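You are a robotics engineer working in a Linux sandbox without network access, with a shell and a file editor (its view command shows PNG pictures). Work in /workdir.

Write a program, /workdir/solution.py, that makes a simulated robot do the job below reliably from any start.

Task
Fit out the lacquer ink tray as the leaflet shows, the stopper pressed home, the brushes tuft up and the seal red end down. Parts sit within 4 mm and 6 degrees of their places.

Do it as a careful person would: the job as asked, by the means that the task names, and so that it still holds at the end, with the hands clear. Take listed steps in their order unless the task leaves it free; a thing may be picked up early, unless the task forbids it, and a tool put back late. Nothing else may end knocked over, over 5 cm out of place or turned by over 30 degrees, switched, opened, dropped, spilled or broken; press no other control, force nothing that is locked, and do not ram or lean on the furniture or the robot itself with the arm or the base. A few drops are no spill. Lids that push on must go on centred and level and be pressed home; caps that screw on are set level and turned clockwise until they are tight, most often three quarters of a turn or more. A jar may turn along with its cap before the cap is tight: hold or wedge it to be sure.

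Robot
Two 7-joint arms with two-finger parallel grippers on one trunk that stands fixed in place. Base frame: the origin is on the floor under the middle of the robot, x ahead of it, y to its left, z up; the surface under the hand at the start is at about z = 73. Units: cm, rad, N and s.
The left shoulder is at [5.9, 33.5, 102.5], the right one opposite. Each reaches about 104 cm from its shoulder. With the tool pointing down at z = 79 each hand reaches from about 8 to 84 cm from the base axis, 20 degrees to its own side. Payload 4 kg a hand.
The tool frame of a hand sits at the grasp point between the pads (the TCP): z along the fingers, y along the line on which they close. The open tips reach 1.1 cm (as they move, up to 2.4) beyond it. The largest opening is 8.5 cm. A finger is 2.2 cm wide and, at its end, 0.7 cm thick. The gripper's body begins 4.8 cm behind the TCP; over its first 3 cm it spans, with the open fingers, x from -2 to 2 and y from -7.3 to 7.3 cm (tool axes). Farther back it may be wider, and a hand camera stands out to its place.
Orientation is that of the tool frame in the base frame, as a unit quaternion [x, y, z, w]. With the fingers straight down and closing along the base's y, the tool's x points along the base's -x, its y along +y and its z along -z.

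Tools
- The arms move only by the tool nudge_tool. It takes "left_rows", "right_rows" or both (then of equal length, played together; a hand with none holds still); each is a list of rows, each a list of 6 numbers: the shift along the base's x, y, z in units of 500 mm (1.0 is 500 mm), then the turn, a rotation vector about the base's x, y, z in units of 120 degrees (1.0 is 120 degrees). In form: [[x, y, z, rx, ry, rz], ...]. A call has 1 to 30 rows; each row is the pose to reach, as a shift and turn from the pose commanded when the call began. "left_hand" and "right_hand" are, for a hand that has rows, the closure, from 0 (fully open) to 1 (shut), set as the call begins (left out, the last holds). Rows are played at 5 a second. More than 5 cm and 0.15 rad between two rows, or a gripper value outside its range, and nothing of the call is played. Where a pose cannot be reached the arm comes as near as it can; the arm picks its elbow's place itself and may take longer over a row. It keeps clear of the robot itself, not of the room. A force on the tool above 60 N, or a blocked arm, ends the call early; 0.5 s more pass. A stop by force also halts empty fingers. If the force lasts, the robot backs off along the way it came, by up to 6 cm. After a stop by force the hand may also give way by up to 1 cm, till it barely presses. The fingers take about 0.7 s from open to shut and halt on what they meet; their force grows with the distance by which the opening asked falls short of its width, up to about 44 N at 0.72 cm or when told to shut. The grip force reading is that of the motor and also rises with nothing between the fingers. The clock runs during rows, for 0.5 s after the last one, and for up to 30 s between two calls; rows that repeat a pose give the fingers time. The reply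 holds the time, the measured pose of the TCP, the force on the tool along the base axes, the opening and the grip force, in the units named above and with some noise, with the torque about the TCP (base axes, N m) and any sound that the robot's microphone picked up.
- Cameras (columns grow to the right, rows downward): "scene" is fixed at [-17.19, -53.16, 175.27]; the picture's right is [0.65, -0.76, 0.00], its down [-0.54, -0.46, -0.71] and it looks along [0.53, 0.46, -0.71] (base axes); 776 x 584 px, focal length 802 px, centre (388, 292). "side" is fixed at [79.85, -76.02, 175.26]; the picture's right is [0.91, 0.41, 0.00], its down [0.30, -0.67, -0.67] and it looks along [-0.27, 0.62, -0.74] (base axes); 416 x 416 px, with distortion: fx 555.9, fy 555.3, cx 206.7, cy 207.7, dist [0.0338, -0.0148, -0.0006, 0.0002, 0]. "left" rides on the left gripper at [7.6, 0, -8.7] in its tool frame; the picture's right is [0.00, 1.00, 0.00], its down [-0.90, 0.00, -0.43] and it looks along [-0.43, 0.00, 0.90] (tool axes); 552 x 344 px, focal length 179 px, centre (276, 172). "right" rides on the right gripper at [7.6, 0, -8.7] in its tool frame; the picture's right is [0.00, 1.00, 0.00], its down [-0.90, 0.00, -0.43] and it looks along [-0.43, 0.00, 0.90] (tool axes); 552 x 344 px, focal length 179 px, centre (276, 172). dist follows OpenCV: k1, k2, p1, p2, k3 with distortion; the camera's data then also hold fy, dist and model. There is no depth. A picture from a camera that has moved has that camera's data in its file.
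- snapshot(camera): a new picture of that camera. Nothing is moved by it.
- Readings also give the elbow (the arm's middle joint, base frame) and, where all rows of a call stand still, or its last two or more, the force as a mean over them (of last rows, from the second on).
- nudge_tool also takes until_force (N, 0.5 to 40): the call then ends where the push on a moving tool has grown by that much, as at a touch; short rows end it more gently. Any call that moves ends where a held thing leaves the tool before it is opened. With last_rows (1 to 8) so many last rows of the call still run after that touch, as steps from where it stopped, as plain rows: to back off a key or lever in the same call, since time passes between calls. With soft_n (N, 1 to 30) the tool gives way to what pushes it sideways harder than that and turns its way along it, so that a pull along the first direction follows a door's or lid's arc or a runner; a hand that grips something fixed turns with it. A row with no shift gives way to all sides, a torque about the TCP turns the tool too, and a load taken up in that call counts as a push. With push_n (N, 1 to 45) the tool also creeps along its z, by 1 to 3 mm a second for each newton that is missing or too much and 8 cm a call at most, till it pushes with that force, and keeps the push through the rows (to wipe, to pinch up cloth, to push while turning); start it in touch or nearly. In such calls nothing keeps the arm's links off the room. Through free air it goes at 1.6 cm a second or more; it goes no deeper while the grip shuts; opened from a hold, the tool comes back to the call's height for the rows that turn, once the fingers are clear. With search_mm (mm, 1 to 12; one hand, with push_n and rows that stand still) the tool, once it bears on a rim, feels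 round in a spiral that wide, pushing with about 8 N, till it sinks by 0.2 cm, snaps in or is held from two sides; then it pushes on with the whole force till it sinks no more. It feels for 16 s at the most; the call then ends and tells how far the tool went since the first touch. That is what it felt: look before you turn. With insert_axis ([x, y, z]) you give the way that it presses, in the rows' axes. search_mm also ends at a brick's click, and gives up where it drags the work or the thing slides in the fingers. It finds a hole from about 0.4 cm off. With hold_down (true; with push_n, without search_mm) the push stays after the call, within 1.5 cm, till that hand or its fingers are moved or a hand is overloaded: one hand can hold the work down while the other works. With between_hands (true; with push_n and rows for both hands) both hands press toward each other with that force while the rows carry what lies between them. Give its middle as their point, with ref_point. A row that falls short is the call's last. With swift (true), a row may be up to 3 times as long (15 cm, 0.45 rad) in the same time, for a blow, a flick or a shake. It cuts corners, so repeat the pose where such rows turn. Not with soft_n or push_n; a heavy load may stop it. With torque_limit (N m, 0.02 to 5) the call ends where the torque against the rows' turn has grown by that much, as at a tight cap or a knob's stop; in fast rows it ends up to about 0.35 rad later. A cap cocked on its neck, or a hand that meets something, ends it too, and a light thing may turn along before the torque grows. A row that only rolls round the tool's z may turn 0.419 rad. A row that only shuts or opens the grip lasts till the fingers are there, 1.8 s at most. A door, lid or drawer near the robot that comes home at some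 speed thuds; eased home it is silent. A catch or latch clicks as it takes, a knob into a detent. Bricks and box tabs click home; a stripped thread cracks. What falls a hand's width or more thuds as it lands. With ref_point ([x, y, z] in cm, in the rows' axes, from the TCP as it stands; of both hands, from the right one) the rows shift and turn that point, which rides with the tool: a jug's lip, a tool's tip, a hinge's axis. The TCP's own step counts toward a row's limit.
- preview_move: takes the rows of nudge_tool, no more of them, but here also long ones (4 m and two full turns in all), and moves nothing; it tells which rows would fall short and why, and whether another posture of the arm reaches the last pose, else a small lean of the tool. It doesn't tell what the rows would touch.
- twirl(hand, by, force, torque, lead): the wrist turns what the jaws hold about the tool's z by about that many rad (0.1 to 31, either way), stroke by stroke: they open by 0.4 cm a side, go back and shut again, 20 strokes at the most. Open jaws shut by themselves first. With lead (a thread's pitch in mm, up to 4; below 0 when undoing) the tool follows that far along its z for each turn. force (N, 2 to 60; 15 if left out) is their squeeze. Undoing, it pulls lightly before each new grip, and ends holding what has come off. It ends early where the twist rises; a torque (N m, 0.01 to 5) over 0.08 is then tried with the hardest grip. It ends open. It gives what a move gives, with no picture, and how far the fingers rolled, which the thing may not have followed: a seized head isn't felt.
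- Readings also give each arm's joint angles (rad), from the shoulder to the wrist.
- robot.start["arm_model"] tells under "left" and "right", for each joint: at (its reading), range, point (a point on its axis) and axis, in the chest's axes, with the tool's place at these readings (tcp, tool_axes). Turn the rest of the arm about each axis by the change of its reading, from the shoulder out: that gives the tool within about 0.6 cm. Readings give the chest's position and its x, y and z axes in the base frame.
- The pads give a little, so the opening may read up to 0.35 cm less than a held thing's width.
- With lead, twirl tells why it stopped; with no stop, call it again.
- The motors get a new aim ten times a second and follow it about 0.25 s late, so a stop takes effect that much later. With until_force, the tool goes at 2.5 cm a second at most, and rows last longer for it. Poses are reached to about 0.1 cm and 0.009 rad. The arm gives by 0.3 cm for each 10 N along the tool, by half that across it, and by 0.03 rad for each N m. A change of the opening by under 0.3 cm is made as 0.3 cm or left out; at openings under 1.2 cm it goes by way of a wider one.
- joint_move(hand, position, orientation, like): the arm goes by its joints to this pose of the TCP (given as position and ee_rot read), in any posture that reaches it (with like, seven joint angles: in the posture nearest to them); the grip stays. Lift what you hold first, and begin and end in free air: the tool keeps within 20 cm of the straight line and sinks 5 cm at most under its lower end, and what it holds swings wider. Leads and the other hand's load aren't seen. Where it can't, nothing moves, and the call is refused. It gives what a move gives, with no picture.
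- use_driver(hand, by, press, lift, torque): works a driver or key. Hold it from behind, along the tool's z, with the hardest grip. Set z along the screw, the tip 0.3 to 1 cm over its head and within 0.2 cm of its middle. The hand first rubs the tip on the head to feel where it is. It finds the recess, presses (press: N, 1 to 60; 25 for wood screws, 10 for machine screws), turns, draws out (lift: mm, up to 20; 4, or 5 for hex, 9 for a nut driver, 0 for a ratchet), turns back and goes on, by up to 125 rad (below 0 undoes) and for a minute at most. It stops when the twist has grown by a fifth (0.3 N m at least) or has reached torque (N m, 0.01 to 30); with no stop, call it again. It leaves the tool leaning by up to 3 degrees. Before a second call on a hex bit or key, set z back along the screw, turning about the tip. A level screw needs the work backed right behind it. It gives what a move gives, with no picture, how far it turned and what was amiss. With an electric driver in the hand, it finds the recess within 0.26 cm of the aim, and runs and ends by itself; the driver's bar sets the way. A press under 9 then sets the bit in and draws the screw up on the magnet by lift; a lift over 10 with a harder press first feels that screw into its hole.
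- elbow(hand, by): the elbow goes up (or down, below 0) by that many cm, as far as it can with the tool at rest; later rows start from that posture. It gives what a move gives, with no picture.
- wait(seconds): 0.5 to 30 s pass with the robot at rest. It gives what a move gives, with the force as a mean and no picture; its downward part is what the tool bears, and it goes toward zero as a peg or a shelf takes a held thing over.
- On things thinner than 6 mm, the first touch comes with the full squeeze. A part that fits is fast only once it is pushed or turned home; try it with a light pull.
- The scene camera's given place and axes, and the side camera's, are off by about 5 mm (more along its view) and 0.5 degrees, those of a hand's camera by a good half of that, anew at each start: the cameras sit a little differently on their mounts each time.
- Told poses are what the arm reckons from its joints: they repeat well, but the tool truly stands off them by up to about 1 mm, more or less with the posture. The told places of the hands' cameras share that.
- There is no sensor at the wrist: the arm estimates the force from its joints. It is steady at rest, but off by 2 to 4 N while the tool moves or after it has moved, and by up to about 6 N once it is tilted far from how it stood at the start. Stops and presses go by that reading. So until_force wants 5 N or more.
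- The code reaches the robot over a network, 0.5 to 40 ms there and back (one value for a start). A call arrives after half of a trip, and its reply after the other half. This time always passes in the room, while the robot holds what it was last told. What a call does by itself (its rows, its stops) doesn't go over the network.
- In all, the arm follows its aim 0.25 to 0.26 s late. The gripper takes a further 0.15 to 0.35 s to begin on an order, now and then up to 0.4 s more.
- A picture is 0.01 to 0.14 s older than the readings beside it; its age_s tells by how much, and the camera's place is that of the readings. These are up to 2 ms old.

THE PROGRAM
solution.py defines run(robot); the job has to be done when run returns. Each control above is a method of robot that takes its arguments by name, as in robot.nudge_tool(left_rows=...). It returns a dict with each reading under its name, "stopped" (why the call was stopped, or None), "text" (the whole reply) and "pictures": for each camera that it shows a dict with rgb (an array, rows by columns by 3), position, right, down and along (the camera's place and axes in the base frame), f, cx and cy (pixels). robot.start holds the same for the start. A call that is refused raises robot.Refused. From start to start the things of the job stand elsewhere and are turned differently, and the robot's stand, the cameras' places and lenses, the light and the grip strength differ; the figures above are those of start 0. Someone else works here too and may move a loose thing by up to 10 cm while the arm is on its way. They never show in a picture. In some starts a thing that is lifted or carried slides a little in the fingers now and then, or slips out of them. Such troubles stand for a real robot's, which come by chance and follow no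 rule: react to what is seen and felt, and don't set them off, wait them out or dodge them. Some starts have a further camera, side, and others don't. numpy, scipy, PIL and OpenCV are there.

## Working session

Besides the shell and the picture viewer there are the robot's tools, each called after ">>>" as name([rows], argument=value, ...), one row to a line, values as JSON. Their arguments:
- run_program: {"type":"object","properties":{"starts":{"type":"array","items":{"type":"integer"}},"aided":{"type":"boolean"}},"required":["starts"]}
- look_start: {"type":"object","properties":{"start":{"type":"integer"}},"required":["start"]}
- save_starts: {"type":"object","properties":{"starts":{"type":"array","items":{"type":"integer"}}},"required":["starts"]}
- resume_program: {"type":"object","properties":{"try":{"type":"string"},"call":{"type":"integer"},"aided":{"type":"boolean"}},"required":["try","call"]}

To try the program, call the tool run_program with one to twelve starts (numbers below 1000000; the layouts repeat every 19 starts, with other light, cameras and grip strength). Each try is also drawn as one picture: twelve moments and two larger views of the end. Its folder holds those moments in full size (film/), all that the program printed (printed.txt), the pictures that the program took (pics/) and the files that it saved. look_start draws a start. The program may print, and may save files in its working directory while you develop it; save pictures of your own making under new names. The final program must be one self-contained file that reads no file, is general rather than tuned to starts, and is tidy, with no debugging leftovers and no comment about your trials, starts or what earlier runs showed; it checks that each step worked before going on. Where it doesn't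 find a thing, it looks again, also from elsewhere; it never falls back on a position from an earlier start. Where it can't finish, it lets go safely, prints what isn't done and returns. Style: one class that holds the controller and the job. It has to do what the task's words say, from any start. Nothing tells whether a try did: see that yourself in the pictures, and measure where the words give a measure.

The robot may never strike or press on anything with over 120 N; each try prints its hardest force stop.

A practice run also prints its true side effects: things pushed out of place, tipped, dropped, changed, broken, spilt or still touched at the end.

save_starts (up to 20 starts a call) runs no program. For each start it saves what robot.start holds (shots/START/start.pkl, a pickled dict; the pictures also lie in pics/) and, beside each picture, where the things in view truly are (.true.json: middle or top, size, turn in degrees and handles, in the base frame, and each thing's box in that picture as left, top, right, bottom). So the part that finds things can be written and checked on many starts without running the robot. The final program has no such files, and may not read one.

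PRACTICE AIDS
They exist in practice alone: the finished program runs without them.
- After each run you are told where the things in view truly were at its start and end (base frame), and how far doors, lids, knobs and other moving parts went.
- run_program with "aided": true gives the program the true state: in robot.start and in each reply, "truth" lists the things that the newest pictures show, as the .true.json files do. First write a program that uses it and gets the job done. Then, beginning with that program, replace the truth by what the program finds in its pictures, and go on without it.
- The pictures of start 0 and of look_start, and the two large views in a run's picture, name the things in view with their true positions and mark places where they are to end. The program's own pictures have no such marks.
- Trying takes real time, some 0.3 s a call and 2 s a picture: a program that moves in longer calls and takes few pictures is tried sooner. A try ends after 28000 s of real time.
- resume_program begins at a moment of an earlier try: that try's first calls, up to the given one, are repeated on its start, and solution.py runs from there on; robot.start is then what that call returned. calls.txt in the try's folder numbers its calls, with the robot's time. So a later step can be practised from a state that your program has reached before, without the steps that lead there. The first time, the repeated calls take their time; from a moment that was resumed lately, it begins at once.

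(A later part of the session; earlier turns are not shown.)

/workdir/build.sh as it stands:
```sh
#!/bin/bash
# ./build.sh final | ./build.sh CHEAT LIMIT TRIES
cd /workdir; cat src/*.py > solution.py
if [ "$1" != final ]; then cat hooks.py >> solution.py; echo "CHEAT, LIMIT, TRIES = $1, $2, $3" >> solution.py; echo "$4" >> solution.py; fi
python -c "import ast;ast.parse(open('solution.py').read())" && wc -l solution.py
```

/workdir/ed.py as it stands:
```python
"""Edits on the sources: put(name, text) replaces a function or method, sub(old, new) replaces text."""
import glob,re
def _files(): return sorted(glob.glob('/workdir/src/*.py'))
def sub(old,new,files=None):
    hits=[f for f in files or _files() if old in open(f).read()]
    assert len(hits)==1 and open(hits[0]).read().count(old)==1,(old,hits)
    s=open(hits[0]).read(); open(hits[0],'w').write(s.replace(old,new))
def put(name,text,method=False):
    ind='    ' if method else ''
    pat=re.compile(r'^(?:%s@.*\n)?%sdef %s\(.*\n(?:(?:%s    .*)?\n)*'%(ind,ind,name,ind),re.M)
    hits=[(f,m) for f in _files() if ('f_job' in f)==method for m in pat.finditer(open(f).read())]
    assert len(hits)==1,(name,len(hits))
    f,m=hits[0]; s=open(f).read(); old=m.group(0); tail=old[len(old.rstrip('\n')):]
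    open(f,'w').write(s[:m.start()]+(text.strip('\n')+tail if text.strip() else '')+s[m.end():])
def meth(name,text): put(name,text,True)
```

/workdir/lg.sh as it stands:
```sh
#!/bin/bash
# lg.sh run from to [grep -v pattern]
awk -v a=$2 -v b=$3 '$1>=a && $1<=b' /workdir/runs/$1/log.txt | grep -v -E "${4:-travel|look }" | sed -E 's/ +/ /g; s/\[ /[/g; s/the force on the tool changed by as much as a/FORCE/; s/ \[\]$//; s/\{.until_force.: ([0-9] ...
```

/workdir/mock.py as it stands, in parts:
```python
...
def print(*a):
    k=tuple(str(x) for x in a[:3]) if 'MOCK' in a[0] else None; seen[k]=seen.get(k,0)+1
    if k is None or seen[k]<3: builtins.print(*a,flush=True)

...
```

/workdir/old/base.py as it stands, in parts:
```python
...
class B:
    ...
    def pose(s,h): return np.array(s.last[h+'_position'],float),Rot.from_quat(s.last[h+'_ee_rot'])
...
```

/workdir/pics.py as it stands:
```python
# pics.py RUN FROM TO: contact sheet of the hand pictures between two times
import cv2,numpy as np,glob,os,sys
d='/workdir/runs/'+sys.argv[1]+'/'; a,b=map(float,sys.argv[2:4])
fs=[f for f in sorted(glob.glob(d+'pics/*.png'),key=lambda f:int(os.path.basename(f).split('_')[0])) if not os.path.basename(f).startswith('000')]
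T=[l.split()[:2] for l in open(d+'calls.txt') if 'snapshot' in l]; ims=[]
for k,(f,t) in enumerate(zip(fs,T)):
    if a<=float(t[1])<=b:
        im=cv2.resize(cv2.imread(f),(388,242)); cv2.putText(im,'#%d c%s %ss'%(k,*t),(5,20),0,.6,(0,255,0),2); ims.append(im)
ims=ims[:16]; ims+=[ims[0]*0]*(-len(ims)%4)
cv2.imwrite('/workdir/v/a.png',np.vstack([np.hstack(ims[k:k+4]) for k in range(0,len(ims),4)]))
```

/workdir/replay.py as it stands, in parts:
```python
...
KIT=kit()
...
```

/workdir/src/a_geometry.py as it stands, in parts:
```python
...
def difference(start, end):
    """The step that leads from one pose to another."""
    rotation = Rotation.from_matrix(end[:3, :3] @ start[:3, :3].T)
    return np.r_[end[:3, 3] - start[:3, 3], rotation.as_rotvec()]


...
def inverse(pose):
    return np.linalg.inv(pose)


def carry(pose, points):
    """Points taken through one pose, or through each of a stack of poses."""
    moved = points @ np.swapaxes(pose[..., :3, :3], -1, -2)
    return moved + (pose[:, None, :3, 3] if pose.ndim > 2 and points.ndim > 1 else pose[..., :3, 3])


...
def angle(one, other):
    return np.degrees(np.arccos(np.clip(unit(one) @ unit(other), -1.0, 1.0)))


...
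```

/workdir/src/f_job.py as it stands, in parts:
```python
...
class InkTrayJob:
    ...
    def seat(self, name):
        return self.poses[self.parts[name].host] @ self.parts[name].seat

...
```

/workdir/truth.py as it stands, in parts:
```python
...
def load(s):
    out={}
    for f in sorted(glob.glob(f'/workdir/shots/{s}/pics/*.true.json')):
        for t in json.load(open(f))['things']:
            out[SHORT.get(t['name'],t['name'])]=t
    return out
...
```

>>> run_program(starts=[144,145,146,147,148,149,158])

```text
start 144: the program ran to its end; ended at 796 s after 442 calls; force stops 0; side effects: none; picture: runs/033_start144/film.png
truly, at the start (base frame, cm): short divider middle [55.0, -3.0, 74.6], turned -90.0 degrees; long divider middle [59.0, -3.0, 74.6], turned -90.0 degrees; purple inkstone middle [37.5, 13.5, 75.1], turned -90.0 degrees; ink stick rest middle [38.9, 25.9, 75.1], turned -48.0 degrees; vermilion ink stick middle [51.5, 18.2, 74.6], turned 93.0 degrees; copper water dropper middle [57.9, 28.6, 75.6], turned 98.0 degrees; seal paste pot middle [36.0, -24.7, 75.1], turned 83.0 degrees; blue porcelain lid middle [45.4, -28.0, 75.2], turned 136.0 degrees; walnut brush stand middle [40.0, -18.0, 75.7], turned -90.0 degrees; bamboo writing brush middle [55.0, -20.0, 83.8], turned -90.0 degrees; black writing brush middle [55.0, -26.0, 83.0], turned -90.0 degrees; red writing brush middle [55.0, -32.0, 82.1], turned -90.0 degrees; green stone seal middle [29.1, -32.8, 77.0], turned 79.0 degrees; brass stopper middle [60.5, 13.7, 74.6], turned 5.0 degrees; lacquer ink tray middle [41.0, -3.0, 74.9], turned -90.0 degrees; ink kit board middle [45.0, -3.0, 75.0], turned -90.0 degrees
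truly, at the end (base frame, cm): short divider middle [43.5, -0.7, 75.2], turned -90.0 degrees; long divider middle [41.1, -0.8, 75.2], turned 0.0 degrees; purple inkstone middle [37.9, -4.1, 75.7], turned -90.0 degrees; ink stick rest middle [37.7, 2.4, 75.7], turned -90.0 degrees; vermilion ink stick middle [37.7, 2.4, 77.1], turned -90.0 degrees; copper water dropper middle [46.7, -4.0, 76.2], turned -91.0 degrees; seal paste pot middle [46.8, 2.5, 75.7], turned 158.0 degrees; blue porcelain lid middle [46.8, 2.5, 77.7], turned 151.0 degrees; walnut brush stand middle [41.1, -9.5, 76.3], turned -90.0 degrees; bamboo writing brush middle [47.4, -9.5, 84.9], turned -90.0 degrees; black writing brush middle [43.2, -9.6, 84.1], turned -15.0 degrees; red writing brush middle [39.1, -9.5, 83.2], turned 46.0 degrees; green stone seal middle [34.8, -9.5, 78.5], turned 180.0 degrees; brass stopper middle [46.7, -3.9, 78.4], turned -161.0 degrees; striped cloth middle [46.5, 46.3, 75.7], its own corners [[56.4, 51.1, 74.8], [59.6, 46.6, 74.4], [37.5, 34.5, 73.0], [36.9, 51.4, 73.0]], 29% lying open; cloth box middle [40.0, 81.5, 75.5], turned -90.0 degrees
The ink tray is fitted out.

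start 145: the program ran to its end; ended at 770 s after 444 calls; force stops 0; side effects: none; picture: runs/033_start145/film.png
truly, at the start (base frame, cm): short divider middle [64.7, -22.3, 74.6], turned -98.0 degrees; long divider middle [64.0, 2.0, 74.6], turned -90.0 degrees; purple inkstone middle [35.6, 21.9, 75.1], turned 95.0 degrees; ink stick rest middle [41.0, 32.8, 75.1], turned -66.0 degrees; vermilion ink stick middle [52.5, 19.9, 74.6], turned -19.0 degrees; copper water dropper middle [45.6, 16.2, 75.6], turned -9.0 degrees; seal paste pot middle [38.5, -24.9, 75.1], turned 150.0 degrees; blue porcelain lid middle [47.0, -30.1, 75.2], turned -178.0 degrees; walnut brush stand middle [43.1, -12.0, 75.7], turned -80.0 degrees; bamboo writing brush middle [60.0, -15.0, 83.8], turned -90.0 degrees; black writing brush middle [60.0, -21.0, 83.0], turned -90.0 degrees; red writing brush middle [60.0, -27.0, 82.1], turned -90.0 degrees; green stone seal middle [64.4, -10.0, 77.0], turned -82.0 degrees; brass stopper middle [57.7, 17.0, 74.6], turned -170.0 degrees; lacquer ink tray middle [46.0, 2.0, 74.9], turned -90.0 degrees; ink kit board middle [50.0, 2.0, 75.0], turned -90.0 degrees
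truly, at the end (base frame, cm): short divider middle [48.6, 4.4, 75.2], turned -90.0 degrees; long divider middle [46.1, 4.4, 75.2], turned 0.0 degrees; purple inkstone middle [42.8, 1.1, 75.7], turned -90.0 degrees; ink stick rest middle [42.9, 7.5, 75.7], turned -91.0 degrees; vermilion ink stick middle [42.8, 7.5, 77.1], turned -91.0 degrees; copper water dropper middle [51.8, 1.2, 76.2], turned -89.0 degrees; seal paste pot middle [51.7, 7.6, 75.7], turned -15.0 degrees; blue porcelain lid middle [51.6, 7.6, 77.7], turned -149.0 degrees; walnut brush stand middle [46.2, -4.5, 76.3], turned -90.0 degrees; bamboo writing brush middle [52.5, -4.5, 84.9], turned -105.0 degrees; black writing brush middle [48.3, -4.6, 84.1], turned -30.0 degrees; red writing brush middle [44.0, -4.6, 83.2], turned 75.0 degrees; green stone seal middle [39.9, -4.6, 78.5], turned -90.0 degrees; brass stopper middle [51.8, 1.3, 78.4], turned -34.0 degrees; striped cloth middle [51.5, 51.3, 75.7], its own corners [[61.4, 56.1, 74.8], [64.6, 51.6, 74.4], [42.5, 39.5, 73.0], [41.9, 56.4, 73.0]], 29% lying open
The ink tray is fitted out.

start 146: the program ran to its end; ended at 815 s after 462 calls; force stops 0; side effects: none; picture: runs/033_start146/film.png
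truly, at the start (base frame, cm): short divider middle [70.0, -3.0, 74.6], turned -90.0 degrees; long divider middle [74.0, -3.0, 74.6], turned -90.0 degrees; purple inkstone middle [47.1, 14.7, 75.1], turned 93.0 degrees; ink stick rest middle [50.1, 23.9, 75.1], turned 78.0 degrees; vermilion ink stick middle [68.7, 15.5, 75.2], turned 64.0 degrees; copper water dropper middle [62.7, 27.9, 75.6], turned -110.0 degrees; seal paste pot middle [63.9, -36.8, 74.9], turned 171.0 degrees; blue porcelain lid middle [44.5, -27.8, 75.2], turned -81.0 degrees; walnut brush stand middle [49.6, -17.0, 75.7], turned 94.0 degrees; bamboo writing brush middle [70.0, -20.0, 83.8], turned -90.0 degrees; black writing brush middle [70.0, -26.0, 83.0], turned -90.0 degrees; red writing brush middle [70.0, -32.0, 82.1], turned -90.0 degrees; green stone seal middle [62.4, -16.0, 77.0], turned -80.0 degrees; brass stopper middle [79.2, 29.6, 73.7], turned -55.0 degrees; lacquer ink tray middle [56.0, -3.0, 74.9], turned -90.0 degrees; ink kit board middle [60.0, -3.0, 75.0], turned -90.0 degrees
truly, at the end (base frame, cm): short divider middle [57.2, -0.4, 75.2], turned -88.0 degrees; long divider middle [54.6, -0.5, 75.2], turned 2.0 degrees; purple inkstone middle [51.5, -3.7, 75.7], turned -88.0 degrees; ink stick rest middle [51.4, 2.5, 75.7], turned 92.0 degrees; vermilion ink stick middle [51.3, 2.5, 77.1], turned -88.0 degrees; copper water dropper middle [60.5, -3.8, 76.2], turned -89.0 degrees; seal paste pot middle [60.3, 2.8, 75.7], turned -116.0 degrees; blue porcelain lid middle [60.3, 2.7, 77.7], turned -64.0 degrees; walnut brush stand middle [54.9, -9.5, 76.3], turned -89.0 degrees; bamboo writing brush middle [61.1, -9.3, 84.9], turned -74.0 degrees; black writing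 brush middle [57.0, -9.4, 84.1], turned -74.0 degrees; red writing brush middle [52.8, -9.5, 83.2], turned 106.0 degrees; green stone seal middle [48.6, -9.6, 78.5], turned -89.0 degrees; brass stopper middle [60.5, -3.7, 78.4], turned 50.0 degrees; striped cloth middle [61.5, 46.3, 75.7], its own corners [[71.4, 51.1, 74.8], [74.6, 46.6, 74.4], [52.5, 34.5, 73.0], [51.9, 51.4, 73.0]], 29% lying open
The ink tray is fitted out.

start 147: the program ran to its end; ended at 1140 s after 585 calls; force stops 0; side effects: none; picture: runs/033_start147/film.png
truly, at the start (base frame, cm): short divider middle [60.0, 2.0, 74.6], turned -90.0 degrees; long divider middle [64.0, 2.0, 74.6], turned -90.0 degrees; purple inkstone middle [42.5, 18.5, 75.1], turned -90.0 degrees; ink stick rest middle [42.5, 28.0, 75.1], turned -90.0 degrees; vermilion ink stick middle [31.4, 29.0, 74.1], turned -7.0 degrees; copper water dropper middle [56.2, 23.4, 75.6], turned 54.0 degrees; seal paste pot middle [37.6, -32.4, 74.8], turned -101.0 degrees; blue porcelain lid middle [49.3, -29.8, 75.2], turned -169.0 degrees; walnut brush stand middle [42.3, -19.7, 75.7], turned -120.0 degrees; bamboo writing brush middle [60.0, -15.0, 83.8], turned -90.0 degrees; black writing brush middle [60.0, -21.0, 83.0], turned -90.0 degrees; red writing brush middle [60.0, -27.0, 82.1], turned -90.0 degrees; green stone seal middle [64.2, -27.7, 77.0], turned 158.0 degrees; brass stopper middle [66.8, 33.7, 73.9], turned 9.0 degrees; lacquer ink tray middle [46.0, 2.0, 74.9], turned -90.0 degrees; ink kit board middle [50.0, 2.0, 75.0], turned -90.0 degrees
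truly, at the end (base frame, cm): short divider middle [48.6, 4.3, 75.2], turned -90.0 degrees; long divider middle [46.1, 4.4, 75.2], turned 0.0 degrees; purple inkstone middle [42.9, 1.1, 75.7], turned -90.0 degrees; ink stick rest middle [42.9, 7.6, 75.7], turned -90.0 degrees; vermilion ink stick middle [42.8, 7.6, 77.1], turned -90.0 degrees; copper water dropper middle [52.0, 1.4, 76.2], turned -90.0 degrees; seal paste pot middle [51.7, 7.6, 75.7], turned -13.0 degrees; blue porcelain lid middle [51.7, 7.6, 77.7], turned -141.0 degrees; walnut brush stand middle [46.0, -4.4, 76.3], turned -90.0 degrees; bamboo writing brush middle [52.3, -4.4, 84.9], turned -90.0 degrees; black writing brush middle [48.1, -4.4, 84.1], turned -61.0 degrees; red writing brush middle [43.9, -4.5, 83.2], turned 59.0 degrees; green stone seal middle [39.8, -4.5, 78.5], turned 1.0 degrees; brass stopper middle [52.0, 1.5, 78.4], turned -153.0 degrees; striped cloth middle [51.5, 51.3, 75.7], its own corners [[61.4, 56.1, 74.8], [64.6, 51.6, 74.4], [42.5, 39.5, 73.0], [41.9, 56.4, 73.0]], 29% lying open
The ink tray is fitted out.

start 148: the program ran to its end; ended at 861 s after 506 calls; force stops 0; side effects: none; picture: runs/033_start148/film.png
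truly, at the start (base frame, cm): short divider middle [70.0, 7.0, 74.6], turned -90.0 degrees; long divider middle [74.0, 7.0, 74.6], turned -90.0 degrees; purple inkstone middle [49.2, 23.3, 75.1], turned 11.0 degrees; ink stick rest middle [47.3, 34.1, 75.1], turned 85.0 degrees; vermilion ink stick middle [76.1, 35.8, 74.7], turned -27.0 degrees; copper water dropper middle [67.0, 35.7, 75.6], turned 76.0 degrees; seal paste pot middle [65.4, -14.9, 75.1], turned 85.0 degrees; blue porcelain lid middle [52.2, -24.7, 75.2], turned 2.0 degrees; walnut brush stand middle [55.0, -8.0, 75.7], turned -90.0 degrees; bamboo writing brush middle [70.0, -10.0, 83.8], turned -90.0 degrees; black writing brush middle [70.0, -16.0, 83.0], turned -90.0 degrees; red writing brush middle [70.0, -22.0, 82.1], turned -90.0 degrees; green stone seal middle [42.8, -12.0, 76.1], turned 126.0 degrees; brass stopper middle [65.3, 27.2, 74.6], turned 152.0 degrees; lacquer ink tray middle [56.0, 7.0, 74.9], turned -90.0 degrees; ink kit board middle [60.0, 7.0, 75.0], turned -90.0 degrees
truly, at the end (base frame, cm): short divider middle [58.6, 9.3, 75.2], turned -90.0 degrees; long divider middle [56.1, 9.4, 75.2], turned 0.0 degrees; purple inkstone middle [52.8, 6.2, 75.7], turned -89.0 degrees; ink stick rest middle [52.9, 12.5, 75.7], turned 90.0 degrees; vermilion ink stick middle [53.0, 12.5, 77.1], turned -90.0 degrees; copper water dropper middle [61.9, 5.7, 76.2], turned -88.0 degrees; seal paste pot middle [61.9, 12.5, 75.7], turned 54.0 degrees; blue porcelain lid middle [61.9, 12.6, 77.7], turned 31.0 degrees; walnut brush stand middle [56.2, 0.4, 76.3], turned -90.0 degrees; bamboo writing brush middle [62.5, 0.3, 84.9], turned -90.0 degrees; black writing brush middle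 [58.3, 0.4, 84.1], turned -103.0 degrees; red writing brush middle [53.9, 0.6, 83.3], turned 105.0 degrees; green stone seal middle [49.9, 0.3, 78.5], turned 180.0 degrees; brass stopper middle [61.9, 5.9, 78.4], turned -128.0 degrees; striped cloth middle [61.5, 56.3, 75.7], its own corners [[71.4, 61.1, 74.8], [74.6, 56.6, 74.4], [52.5, 44.5, 73.0], [51.9, 61.4, 73.0]], 29% lying open
The ink tray is fitted out.

start 149: the program ran to its end; ended at 985 s after 542 calls; force stops 0; side effects: none; picture: runs/033_start149/film.png
truly, at the start (base frame, cm): short divider middle [61.4, -16.2, 74.6], turned -87.0 degrees; long divider middle [69.0, 2.0, 74.6], turned -90.0 degrees; purple inkstone middle [42.3, 17.9, 75.1], turned -75.0 degrees; ink stick rest middle [44.8, 31.3, 75.1], turned 148.0 degrees; vermilion ink stick middle [65.3, 16.5, 75.0], turned -37.0 degrees; copper water dropper middle [56.5, 31.0, 75.6], turned -90.0 degrees; seal paste pot middle [43.5, -20.5, 75.1], turned -90.0 degrees; blue porcelain lid middle [53.8, -27.8, 75.2], turned 138.0 degrees; walnut brush stand middle [50.0, -13.0, 75.7], turned -90.0 degrees; bamboo writing brush middle [65.0, -15.0, 83.8], turned -90.0 degrees; black writing brush middle [65.0, -21.0, 83.0], turned -90.0 degrees; red writing brush middle [65.0, -27.0, 82.1], turned -90.0 degrees; green stone seal middle [66.1, -35.0, 73.8], turned 179.0 degrees; brass stopper middle [54.9, 13.3, 74.6], turned -132.0 degrees; lacquer ink tray middle [51.0, 2.0, 74.9], turned -90.0 degrees; ink kit board middle [55.0, 2.0, 75.0], turned -90.0 degrees
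truly, at the end (base frame, cm): short divider middle [53.5, 4.4, 75.2], turned -90.0 degrees; long divider middle [51.0, 4.4, 75.2], turned 0.0 degrees; purple inkstone middle [47.8, 1.2, 75.7], turned -90.0 degrees; ink stick rest middle [47.7, 7.6, 75.7], turned 90.0 degrees; vermilion ink stick middle [47.7, 7.6, 77.1], turned -90.0 degrees; copper water dropper middle [56.6, 1.0, 76.2], turned -90.0 degrees; seal paste pot middle [56.7, 7.7, 75.7], turned -30.0 degrees; blue porcelain lid middle [56.7, 7.6, 77.7], turned 168.0 degrees; walnut brush stand middle [51.0, -4.5, 76.3], turned -91.0 degrees; bamboo writing brush middle [57.2, -4.5, 84.9], turned -45.0 degrees; black writing brush middle [53.0, -4.5, 84.1], turned -31.0 degrees; red writing brush middle [48.8, -4.5, 83.2], turned -75.0 degrees; green stone seal middle [44.6, -4.5, 78.5], turned -180.0 degrees; brass stopper middle [56.6, 1.2, 78.4], turned -73.0 degrees; striped cloth middle [56.5, 51.3, 75.7], its own corners [[66.4, 56.1, 74.8], [69.6, 51.6, 74.4], [47.5, 39.5, 73.0], [46.9, 56.4, 73.0]], 29% lying open
The ink tray is fitted out.

start 158: the program ran to its end; ended at 938 s after 497 calls; force stops 0; side effects: none; picture: runs/033_start158/film.png
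truly, at the start (base frame, cm): short divider middle [65.0, 2.0, 74.6], turned -90.0 degrees; long divider middle [69.0, 2.0, 74.6], turned -90.0 degrees; purple inkstone middle [47.5, 18.5, 75.1], turned -90.0 degrees; ink stick rest middle [45.6, 32.7, 75.1], turned 23.0 degrees; vermilion ink stick middle [60.5, 15.3, 75.0], turned -69.0 degrees; copper water dropper middle [58.3, 33.6, 75.6], turned -124.0 degrees; seal paste pot middle [40.6, -24.7, 75.1], turned 81.0 degrees; blue porcelain lid middle [51.5, -28.8, 75.2], turned -99.0 degrees; walnut brush stand middle [52.0, -12.1, 75.7], turned -100.0 degrees; bamboo writing brush middle [65.0, -15.0, 83.8], turned -90.0 degrees; black writing brush middle [65.0, -21.0, 83.0], turned -90.0 degrees; red writing brush middle [65.0, -27.0, 82.1], turned -90.0 degrees; green stone seal middle [71.6, -32.2, 76.1], turned 136.0 degrees; brass stopper middle [62.5, 22.8, 74.6], turned -34.0 degrees; lacquer ink tray middle [51.0, 2.0, 74.9], turned -90.0 degrees; ink kit board middle [55.0, 2.0, 75.0], turned -90.0 degrees
truly, at the end (base frame, cm): short divider middle [53.6, 4.2, 75.2], turned -90.0 degrees; long divider middle [51.1, 4.3, 75.2], turned 0.0 degrees; purple inkstone middle [47.9, 1.0, 75.7], turned -89.0 degrees; ink stick rest middle [47.8, 7.5, 75.7], turned -90.0 degrees; vermilion ink stick middle [47.8, 7.5, 77.1], turned -90.0 degrees; copper water dropper middle [56.9, 1.1, 76.2], turned -90.0 degrees; seal paste pot middle [56.7, 7.5, 75.7], turned 48.0 degrees; blue porcelain lid middle [56.7, 7.4, 77.7], turned -99.0 degrees; walnut brush stand middle [51.1, -4.6, 76.3], turned -91.0 degrees; bamboo writing brush middle [57.4, -4.7, 84.9], turned -90.0 degrees; black writing brush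 middle [53.1, -4.6, 84.1], turned -79.0 degrees; red writing brush middle [49.0, -4.6, 83.2], turned -60.0 degrees; green stone seal middle [44.8, -4.5, 78.5], turned 89.0 degrees; brass stopper middle [56.9, 1.3, 78.4], turned -113.0 degrees; striped cloth middle [56.5, 51.3, 75.7], its own corners [[66.4, 56.1, 74.8], [69.6, 51.6, 74.4], [47.5, 39.5, 73.0], [46.9, 56.4, 73.0]], 29% lying open
The ink tray is fitted out.
```

```bash
cd /workdir; cat > t_drop.py <<'E'
from replay import *
import re
R=[]
for d in sorted(glob.glob('/workdir/runs/0[23]*/states.pkl')):
    if int(d.split('/')[-2][:3])<24: continue
    S=pickle.load(open(d,'rb'))
    if not S[-1]['truth']: continue
    for a,b in zip(S,S[1:]):
        if a['name']=='dropper' and a['tag'] in('peek','move') and 'dropper' in b['done'] and not a['held'] and (b['name']!='dropper'):
            T=a['truth']; t=T['tray']; an=np.radians(t['yaw']+90); Rm=np.array([[np.cos(an),-np.sin(an)],[np.sin(an),np.cos(an)]])
            o=Rm.T@(np.array(T['dropper']['centre'][:2])-t['centre'][:2])-(5.75,-.89)
            e=(inverse(b['poses']['tray']@KIT['dropper'].seat)@b['poses']['dropper'])[:2,3]; e=np.array([e[1],-e[0]])
            R.append(np.r_[o,e,'stopper' in a['done']])
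R=np.array(R); print(len(R))
for k in (0,1):
    r=R[R[:,4]==k]; print(k,len(r),'true',r[:,:2].mean(0).round(2),r[:,:2].std(0).round(2),'est-true',(r[:,2:4]-r[:,:2]).mean(0).round(2),(r[:,2:4]-r[:,:2]).std(0).round(2))
    print(np.sort(np.hypot(r[:,2],r[:,3])).round(2)[-25:])
r=R[np.hypot(R[:,0],R[:,1])>0.2]; print(r.round(2))
E
./py t_drop.py
```

```text
69
0 28 true [-0.03  0.03] [0.06 0.1 ] est-true [ 0.01 -0.01] [0.03 0.03]
[0.02 0.03 0.03 0.04 0.04 0.04 0.04 0.04 0.04 0.05 0.05 0.06 0.06 0.07 0.07 0.08 0.09 0.1  0.1  0.12 0.13 0.13 0.2  0.28 0.28]
1 41 true [-0.03 -0.06] [0.07 0.13] est-true [-0.01  0.02] [0.05 0.05]
[0.14 0.15 0.17 0.17 0.18 0.18 0.18 0.18 0.19 0.19 0.2  0.2  0.2  0.2  0.2  0.21 0.21 0.21 0.23 0.23 0.25 0.26 0.27 0.29 0.3 ]
[[ 0.05  0.29  0.07  0.27  0.  ]
 [ 0.05  0.29  0.14  0.25  0.  ]
 [-0.15 -0.21 -0.18 -0.17  1.  ]
 [-0.15 -0.21 -0.18 -0.12  1.  ]
 [ 0.05 -0.21  0.12 -0.2   1.  ]
 [ 0.05 -0.31  0.08 -0.25  1.  ]
 [ 0.05 -0.31  0.06 -0.26  1.  ]
 [ 0.05 -0.21  0.07 -0.18  1.  ]
 [ 0.05 -0.21  0.07 -0.29  1.  ]
 [-0.05 -0.21 -0.03 -0.17  1.  ]
 [-0.05 -0.21 -0.02 -0.18  1.  ]
 [-0.05 -0.21 -0.13 -0.19  1.  ]
 [-0.05 -0.21 -0.13 -0.26  1.  ]
 [-0.05 -0.21 -0.03 -0.16  1.  ]]
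```

View /workdir/runs/033_start146/film.png

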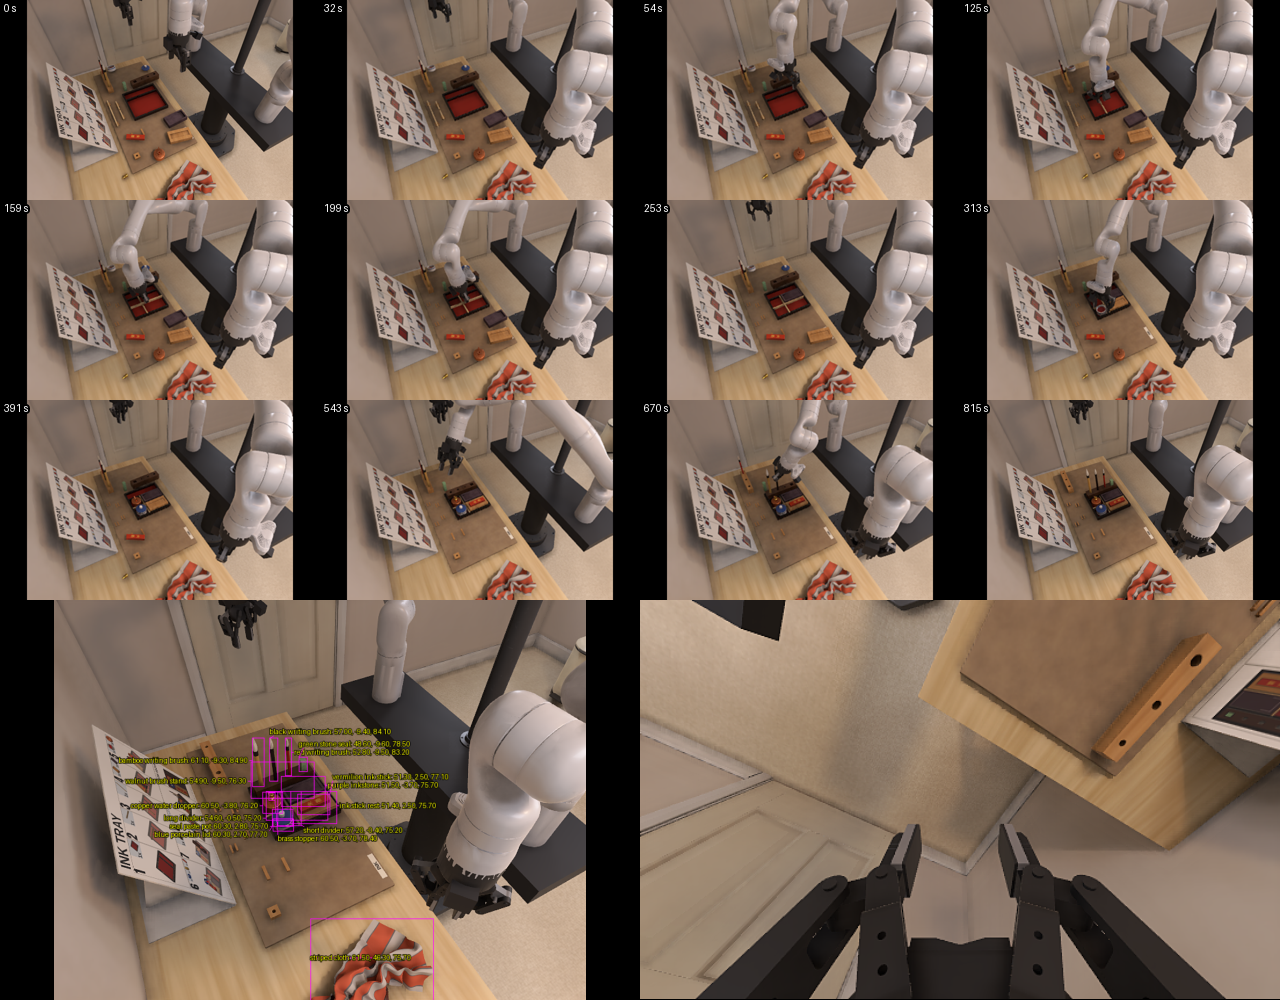

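```bash
cd /workdir && python pics.py 033_start146 135 250; awk '$2>135 && $2<252 {printf "%s%s ", $2, ($4=="snapshot"?"S":"")}' runs/033_start146/calls.txt
```

```text
135.4 135.5S 137.5 137.6S 139.8 141.7 143.1 144.4 145.4 149.1 149.1S 150.8 150.8S 151.7 152.5 153.2 153.9 154.7 156.5 157.7 157.7S 158.6 159.3 160.0 160.8 161.5 163.3 164.4 164.4S 165.3 166.0 166.8 167.5 169.3 170.4 170.4S 171.3 172.1 172.8 174.6 175.7 175.7S 176.6 177.4 178.1 179.8 181.0 181.0S 182.0 183.8 184.9 184.9S 185.8 186.5 188.3 189.4 189.5S 190.4 191.1 191.8 192.6 194.4 195.5 195.5S 197.2 197.9 198.7 199.4 200.2 201.6 203.5 203.5S 204.5 205.3 207.1 208.4 209.9 210.0S 214.2 214.2S 216.4 216.5S 222.1 222.1S 225.6 227.6 228.9 230.2 235.6 237.1 237.1S 239.0 239.0S 240.0 240.8 241.5 242.2 243.0 244.8 246.2 247.7 247.7S 
```

View /workdir/v/a.png

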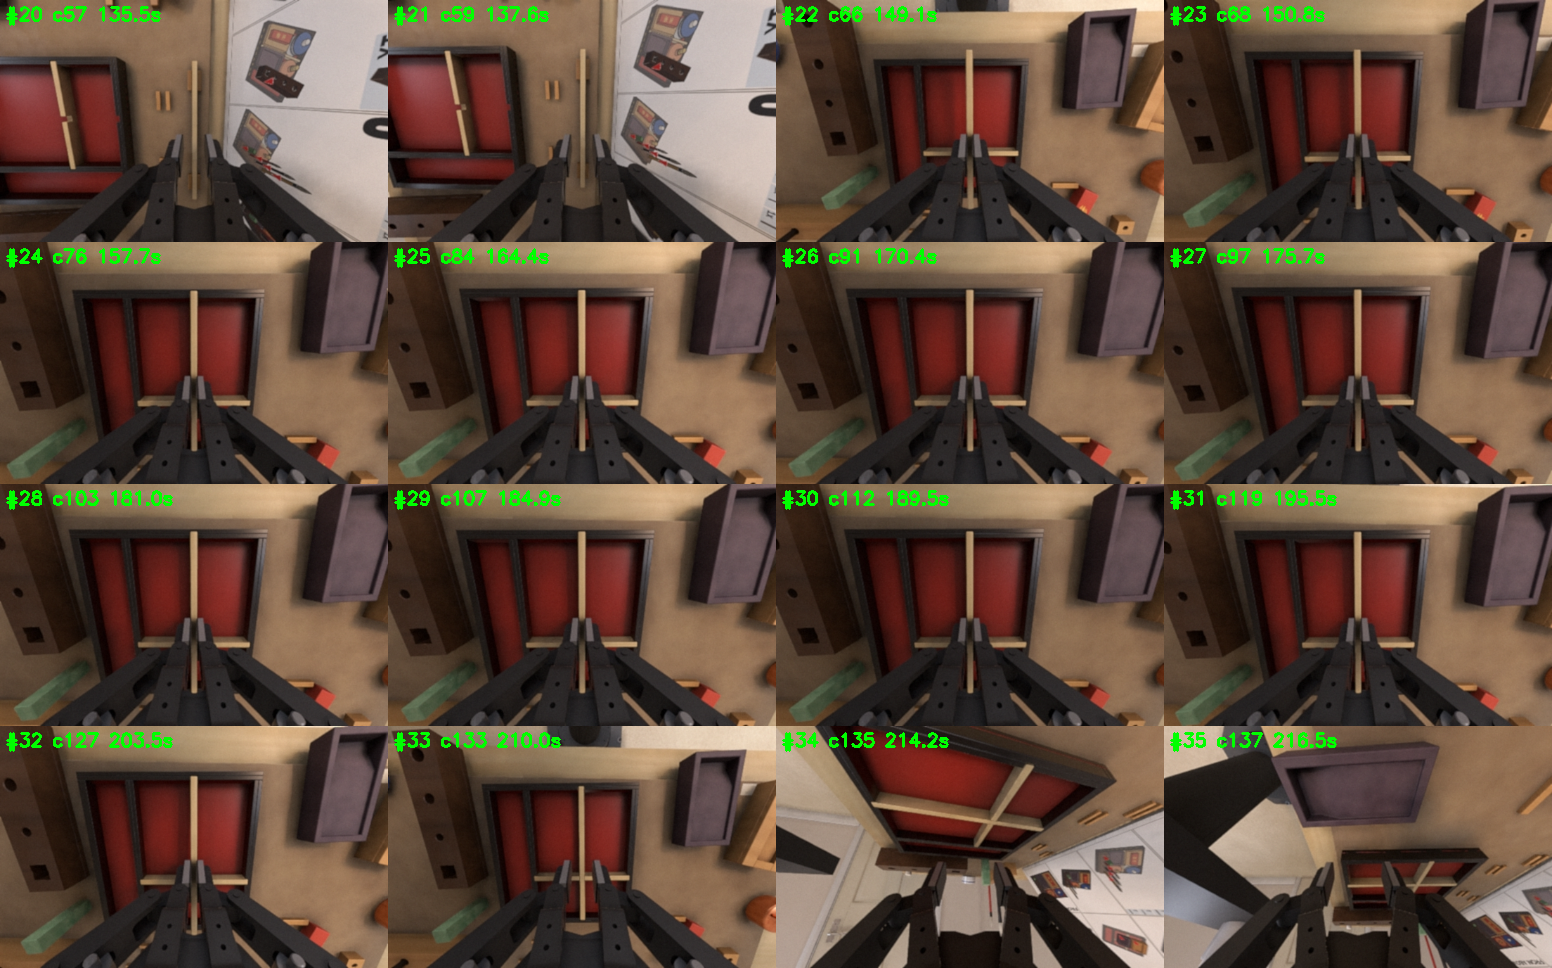

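```bash
cd /workdir && python - <<'E'
from ed import *
meth('misfit','''
    def misfit(self, name, pose, seat):
        """How far a part at this pose is from a seat, where 1 is as far as it may be. One with much play gets less."""
        part = self.parts[name]
        points = np.array([np.zeros(3), part.middle * (0, 0, 1)])
        off = np.linalg.norm(carry(pose, points) - carry(seat, points), axis=1).max()
        off /= 0.32 if part.play > 0.2 else 0.4
        if len(part.symmetries) > 4:
            return max(off, angle(pose[:3, 2], seat[:3, 2]) / 6)
        turns = [np.linalg.norm(difference(seat, pose @ symmetry)[3:]) for symmetry in part.symmetries]
        return max(off, np.degrees(min(turns)) / 6)
''')
E
awk 'length>120' src/*.py; ./build.sh False 215 8
```

```text
2272 solution.py
```

>>> run_program(starts=[146], aided=true)

```text
start 146: the program ran to its end; ended at 215 s after 116 calls; force stops 0; side effects: ink rest is still touched; picture: runs/034_start146/film.png
truly, at the start (base frame, cm): short divider middle [70.0, -3.0, 74.6], turned -90.0 degrees; long divider middle [74.0, -3.0, 74.6], turned -90.0 degrees; purple inkstone middle [47.1, 14.7, 75.1], turned 93.0 degrees; ink stick rest middle [50.1, 23.9, 75.1], turned 78.0 degrees; vermilion ink stick middle [68.7, 15.5, 75.2], turned 64.0 degrees; copper water dropper middle [62.7, 27.9, 75.6], turned -110.0 degrees; seal paste pot middle [63.9, -36.8, 74.9], turned 171.0 degrees; blue porcelain lid middle [44.5, -27.8, 75.2], turned -81.0 degrees; walnut brush stand middle [49.6, -17.0, 75.7], turned 94.0 degrees; bamboo writing brush middle [70.0, -20.0, 83.8], turned -90.0 degrees; black writing brush middle [70.0, -26.0, 83.0], turned -90.0 degrees;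 red writing brush middle [70.0, -32.0, 82.1], turned -90.0 degrees; green stone seal middle [62.4, -16.0, 77.0], turned -80.0 degrees; brass stopper middle [79.2, 29.6, 73.7], turned -55.0 degrees; lacquer ink tray middle [56.0, -3.0, 74.9], turned -90.0 degrees; ink kit board middle [60.0, -3.0, 75.0], turned -90.0 degrees
truly, at the end (base frame, cm): short divider middle [58.5, -0.7, 75.2], turned -90.0 degrees; long divider middle [56.0, -0.7, 75.2], turned 0.0 degrees; purple inkstone middle [52.7, -3.9, 75.7], turned -90.0 degrees; ink stick rest middle [52.8, 2.5, 77.3], turned 91.0 degrees; vermilion ink stick middle [68.7, 15.5, 75.2], turned 64.0 degrees; copper water dropper middle [62.7, 27.9, 75.6], turned -110.0 degrees; seal paste pot middle [63.9, -36.8, 74.9], turned 171.0 degrees; blue porcelain lid middle [44.5, -27.8, 75.2], turned -81.0 degrees; walnut brush stand middle [49.6, -17.0, 75.7], turned 94.0 degrees; bamboo writing brush middle [70.0, -20.0, 83.8], turned -90.0 degrees; black writing brush middle [70.0, -26.0, 83.0], turned -90.0 degrees; red writing brush middle [70.0, -32.0, 82.1], turned -90.0 degrees; green stone seal middle [62.4, -16.0, 77.0], turned -80.0 degrees; brass stopper middle [79.2, 29.6, 73.7], turned -55.0 degrees; lacquer ink tray middle [56.0, -3.1, 74.9], turned -90.0 degrees; ink kit board middle [60.0, -3.0, 75.0], turned -90.0 degrees
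4 events, t 215.3 cpu 78 MB 253
```

```bash
cd /workdir && W=200 ./lg.sh 034_start146 128 160 "travel" | cut -c1-200; ls runs/033_start146/pics | sed -n '50,58p'; cat > /tmp/z.py <<'E'
import cv2,glob,os,numpy as np,json
def fs(r): return [f for f in sorted(glob.glob('/workdir/runs/%s/pics/*.png'%r),key=lambda f:int(os.path.basename(f).split('_')[0])) if not os.path.basename(f).startswith('000')]
A=fs('033_start146'); B=fs('034_start146'); ims=[]
for f in [A[k] for k in (22,23,24,25,26,27,29,31,32,33)]+[B[k] for k in (22,23)]:
    im=cv2.imread(f); j=json.load(open(f[:-4]+'.json')); print(os.path.basename(f),j.get('position'),j.get('along'))
    c=cv2.resize(im[45:125,236:316],(320,320),interpolation=cv2.INTER_CUBIC); c=(255*(c/255.)**.6).astype(np.uint8); cv2.putText(c,os.path.basename(f),(5,20),0,.6,(0,255,0),2); ims.append(c)
cv2.imwrite('/workdir/v/a.png',np.vstack([np.hstack(ims[k:k+4]) for k in (0,4,8)]))
E
python /tmp/z.py
```

```text
 128 trim 0.14 3 0 0 -2 -1 3 5
 131 held 0.6 26.6 [-0.3, 0.9, -1.0]
 136 look 19 insert r
 136 load [] [-0.02 0.01 -0.02] [-0.04 0.44 0.14] err [-0.05 -0.02 -0.17] yaw -0.4 tilt 0.2/0
 136 seat [0.76 0.76] [0.08 0.07 -0.08] [0.08 -0.15 -0.13] err [-0. -0.02 -0.03] yaw -0.1 tilt 0.0/0
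 137 trim 0.16 1 -1 -3 3 3 -5 -3
 137 look 20 insert r
 137 load [] [-0.02 0.01 -0.02] [-0.03 0.44 0.1 ] err [0. -0.1 -0.11] yaw 0.1 tilt 0.1/0
 137 seat [0.76 0.77] [-0. 0.01 -0.07] [0.08 -0.15 0.04] err [-0. -0. -0.03] yaw -0.1 tilt 0.0/0
 138 trim 0.06 1 1 0 -2 -3 -1 -3
 140 nudge r u6 [56.31 -0.72 77.95] F [0.2, -0.4, 1.2] gap 0.6 26.7 the force on the tool changed by as much as w
 140 sunk to [-0.01 0. 0.5 ]
 141 look 21 insert r
 141 load [] [-0.03 0.01 -0.02] [-0.02 0.37 0.07] err [-0.03 -0.07 -0.15] yaw 0.1 tilt 0.3/1
 141 seat [0.76 0.76] [-0.02 0.01 -0.09] [-0.02 -0.17 -0.01] err [-0.02 0.01 -0.03] yaw -0.1 tilt 0.0/0
 147 trim 0.06 7 -4 0 -3 -3 -2 -4
 149 nudge r u6 [56.29 -0.74 77.3 ] F [0.7, -0.4, 1.7] gap 0.6 26.8 the force on the tool changed by as much as w
 149 sunk to [-0.01 -0.05 -0.15]
 151 !! probes long divider 2
 151 look 22 move r
 151 seat [0.75 0.75] [-0.01 -0.01 -0.09] [0.15 -0.15 0.03] err [-0.02 -0. -0.03] yaw -0.0 tilt 0.0/0
 151 seated long divider True [0.83 0.87] misfit 0.20 err [-0.05 -0.01 -0.07] yaw 0.2 tilt 0.1/0
 151 === attempt long divider
 156 look 23 peek r
 156 seat [0.64 0.64] [0.02 -0.1 -0.13] [-0.28 0.03 -0.05] err [-0. -0.11 -0.03] yaw -0.1 tilt 0.0/0
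 156 seated long divider True [0.52 0.57] misfit 0.38 err [0.08 -0.06 -0.12] yaw 0.2 tilt 0.6/0
 156 === attempt inkstone
 158 look 24 peek r
 158 track inkstone True [0.76 0.81 0.76 0.81 0.81] err [0. -0.1 -0. ] yaw 0.5 tilt 0.1/0
 158 resolve inkstone True err [0. -0.1 -0. ] yaw 0.5 tilt 0.1/0
072_right.png
074_right.json
074_right.png
082_right.json
082_right.png
085_right.json
085_right.png
093_right.json
093_right.png
082_right.png [51.11, -0.63, 91.54] [0.1846, -0.0061, -0.9828]
085_right.png [51.17, -0.69, 89.66] [0.1923, 0.0096, -0.9812]
093_right.png [51.01, -0.65, 88.78] [0.1962, 0.0043, -0.9806]
102_right.png [50.64, -0.68, 88.7] [0.216, 0.0038, -0.9763]
110_right.png [50.27, -0.67, 88.58] [0.2342, 0.0037, -0.9722]
116_right.png [50.09, -0.73, 88.53] [0.2347, 0.0115, -0.972]
127_right.png [49.76, -0.74, 88.6] [0.2399, 0.0094, -0.9707]
140_right.png [49.77, -0.78, 88.64] [0.219, 0.0086, -0.9757]
149_right.png [50.16, -0.72, 89.32] [0.2271, 0.0065, -0.9739]
156_right.png [49.8, -0.61, 91.44] [0.1953, 0.0046, -0.9807]
094_right.png [50.94, -0.65, 91.1] [0.1961, -0.0034, -0.9806]
096_right.png [53.18, 9.52, 83.71] [0.2345, -0.8787, -0.416]
```

View /workdir/v/a.png

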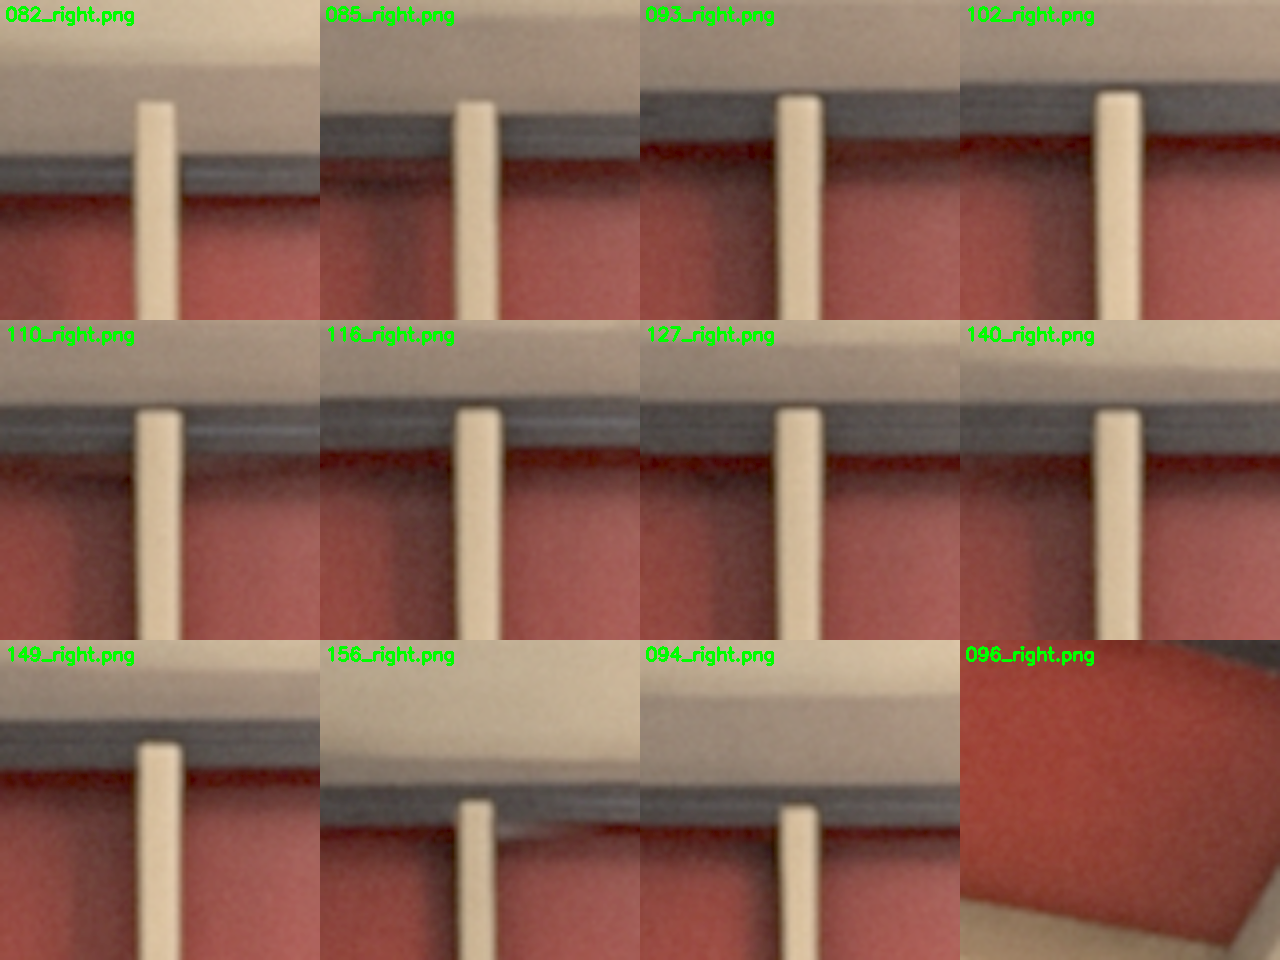

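```bash
cd /workdir && ./build.sh False 2200 8
```

```text
2272 solution.py
```

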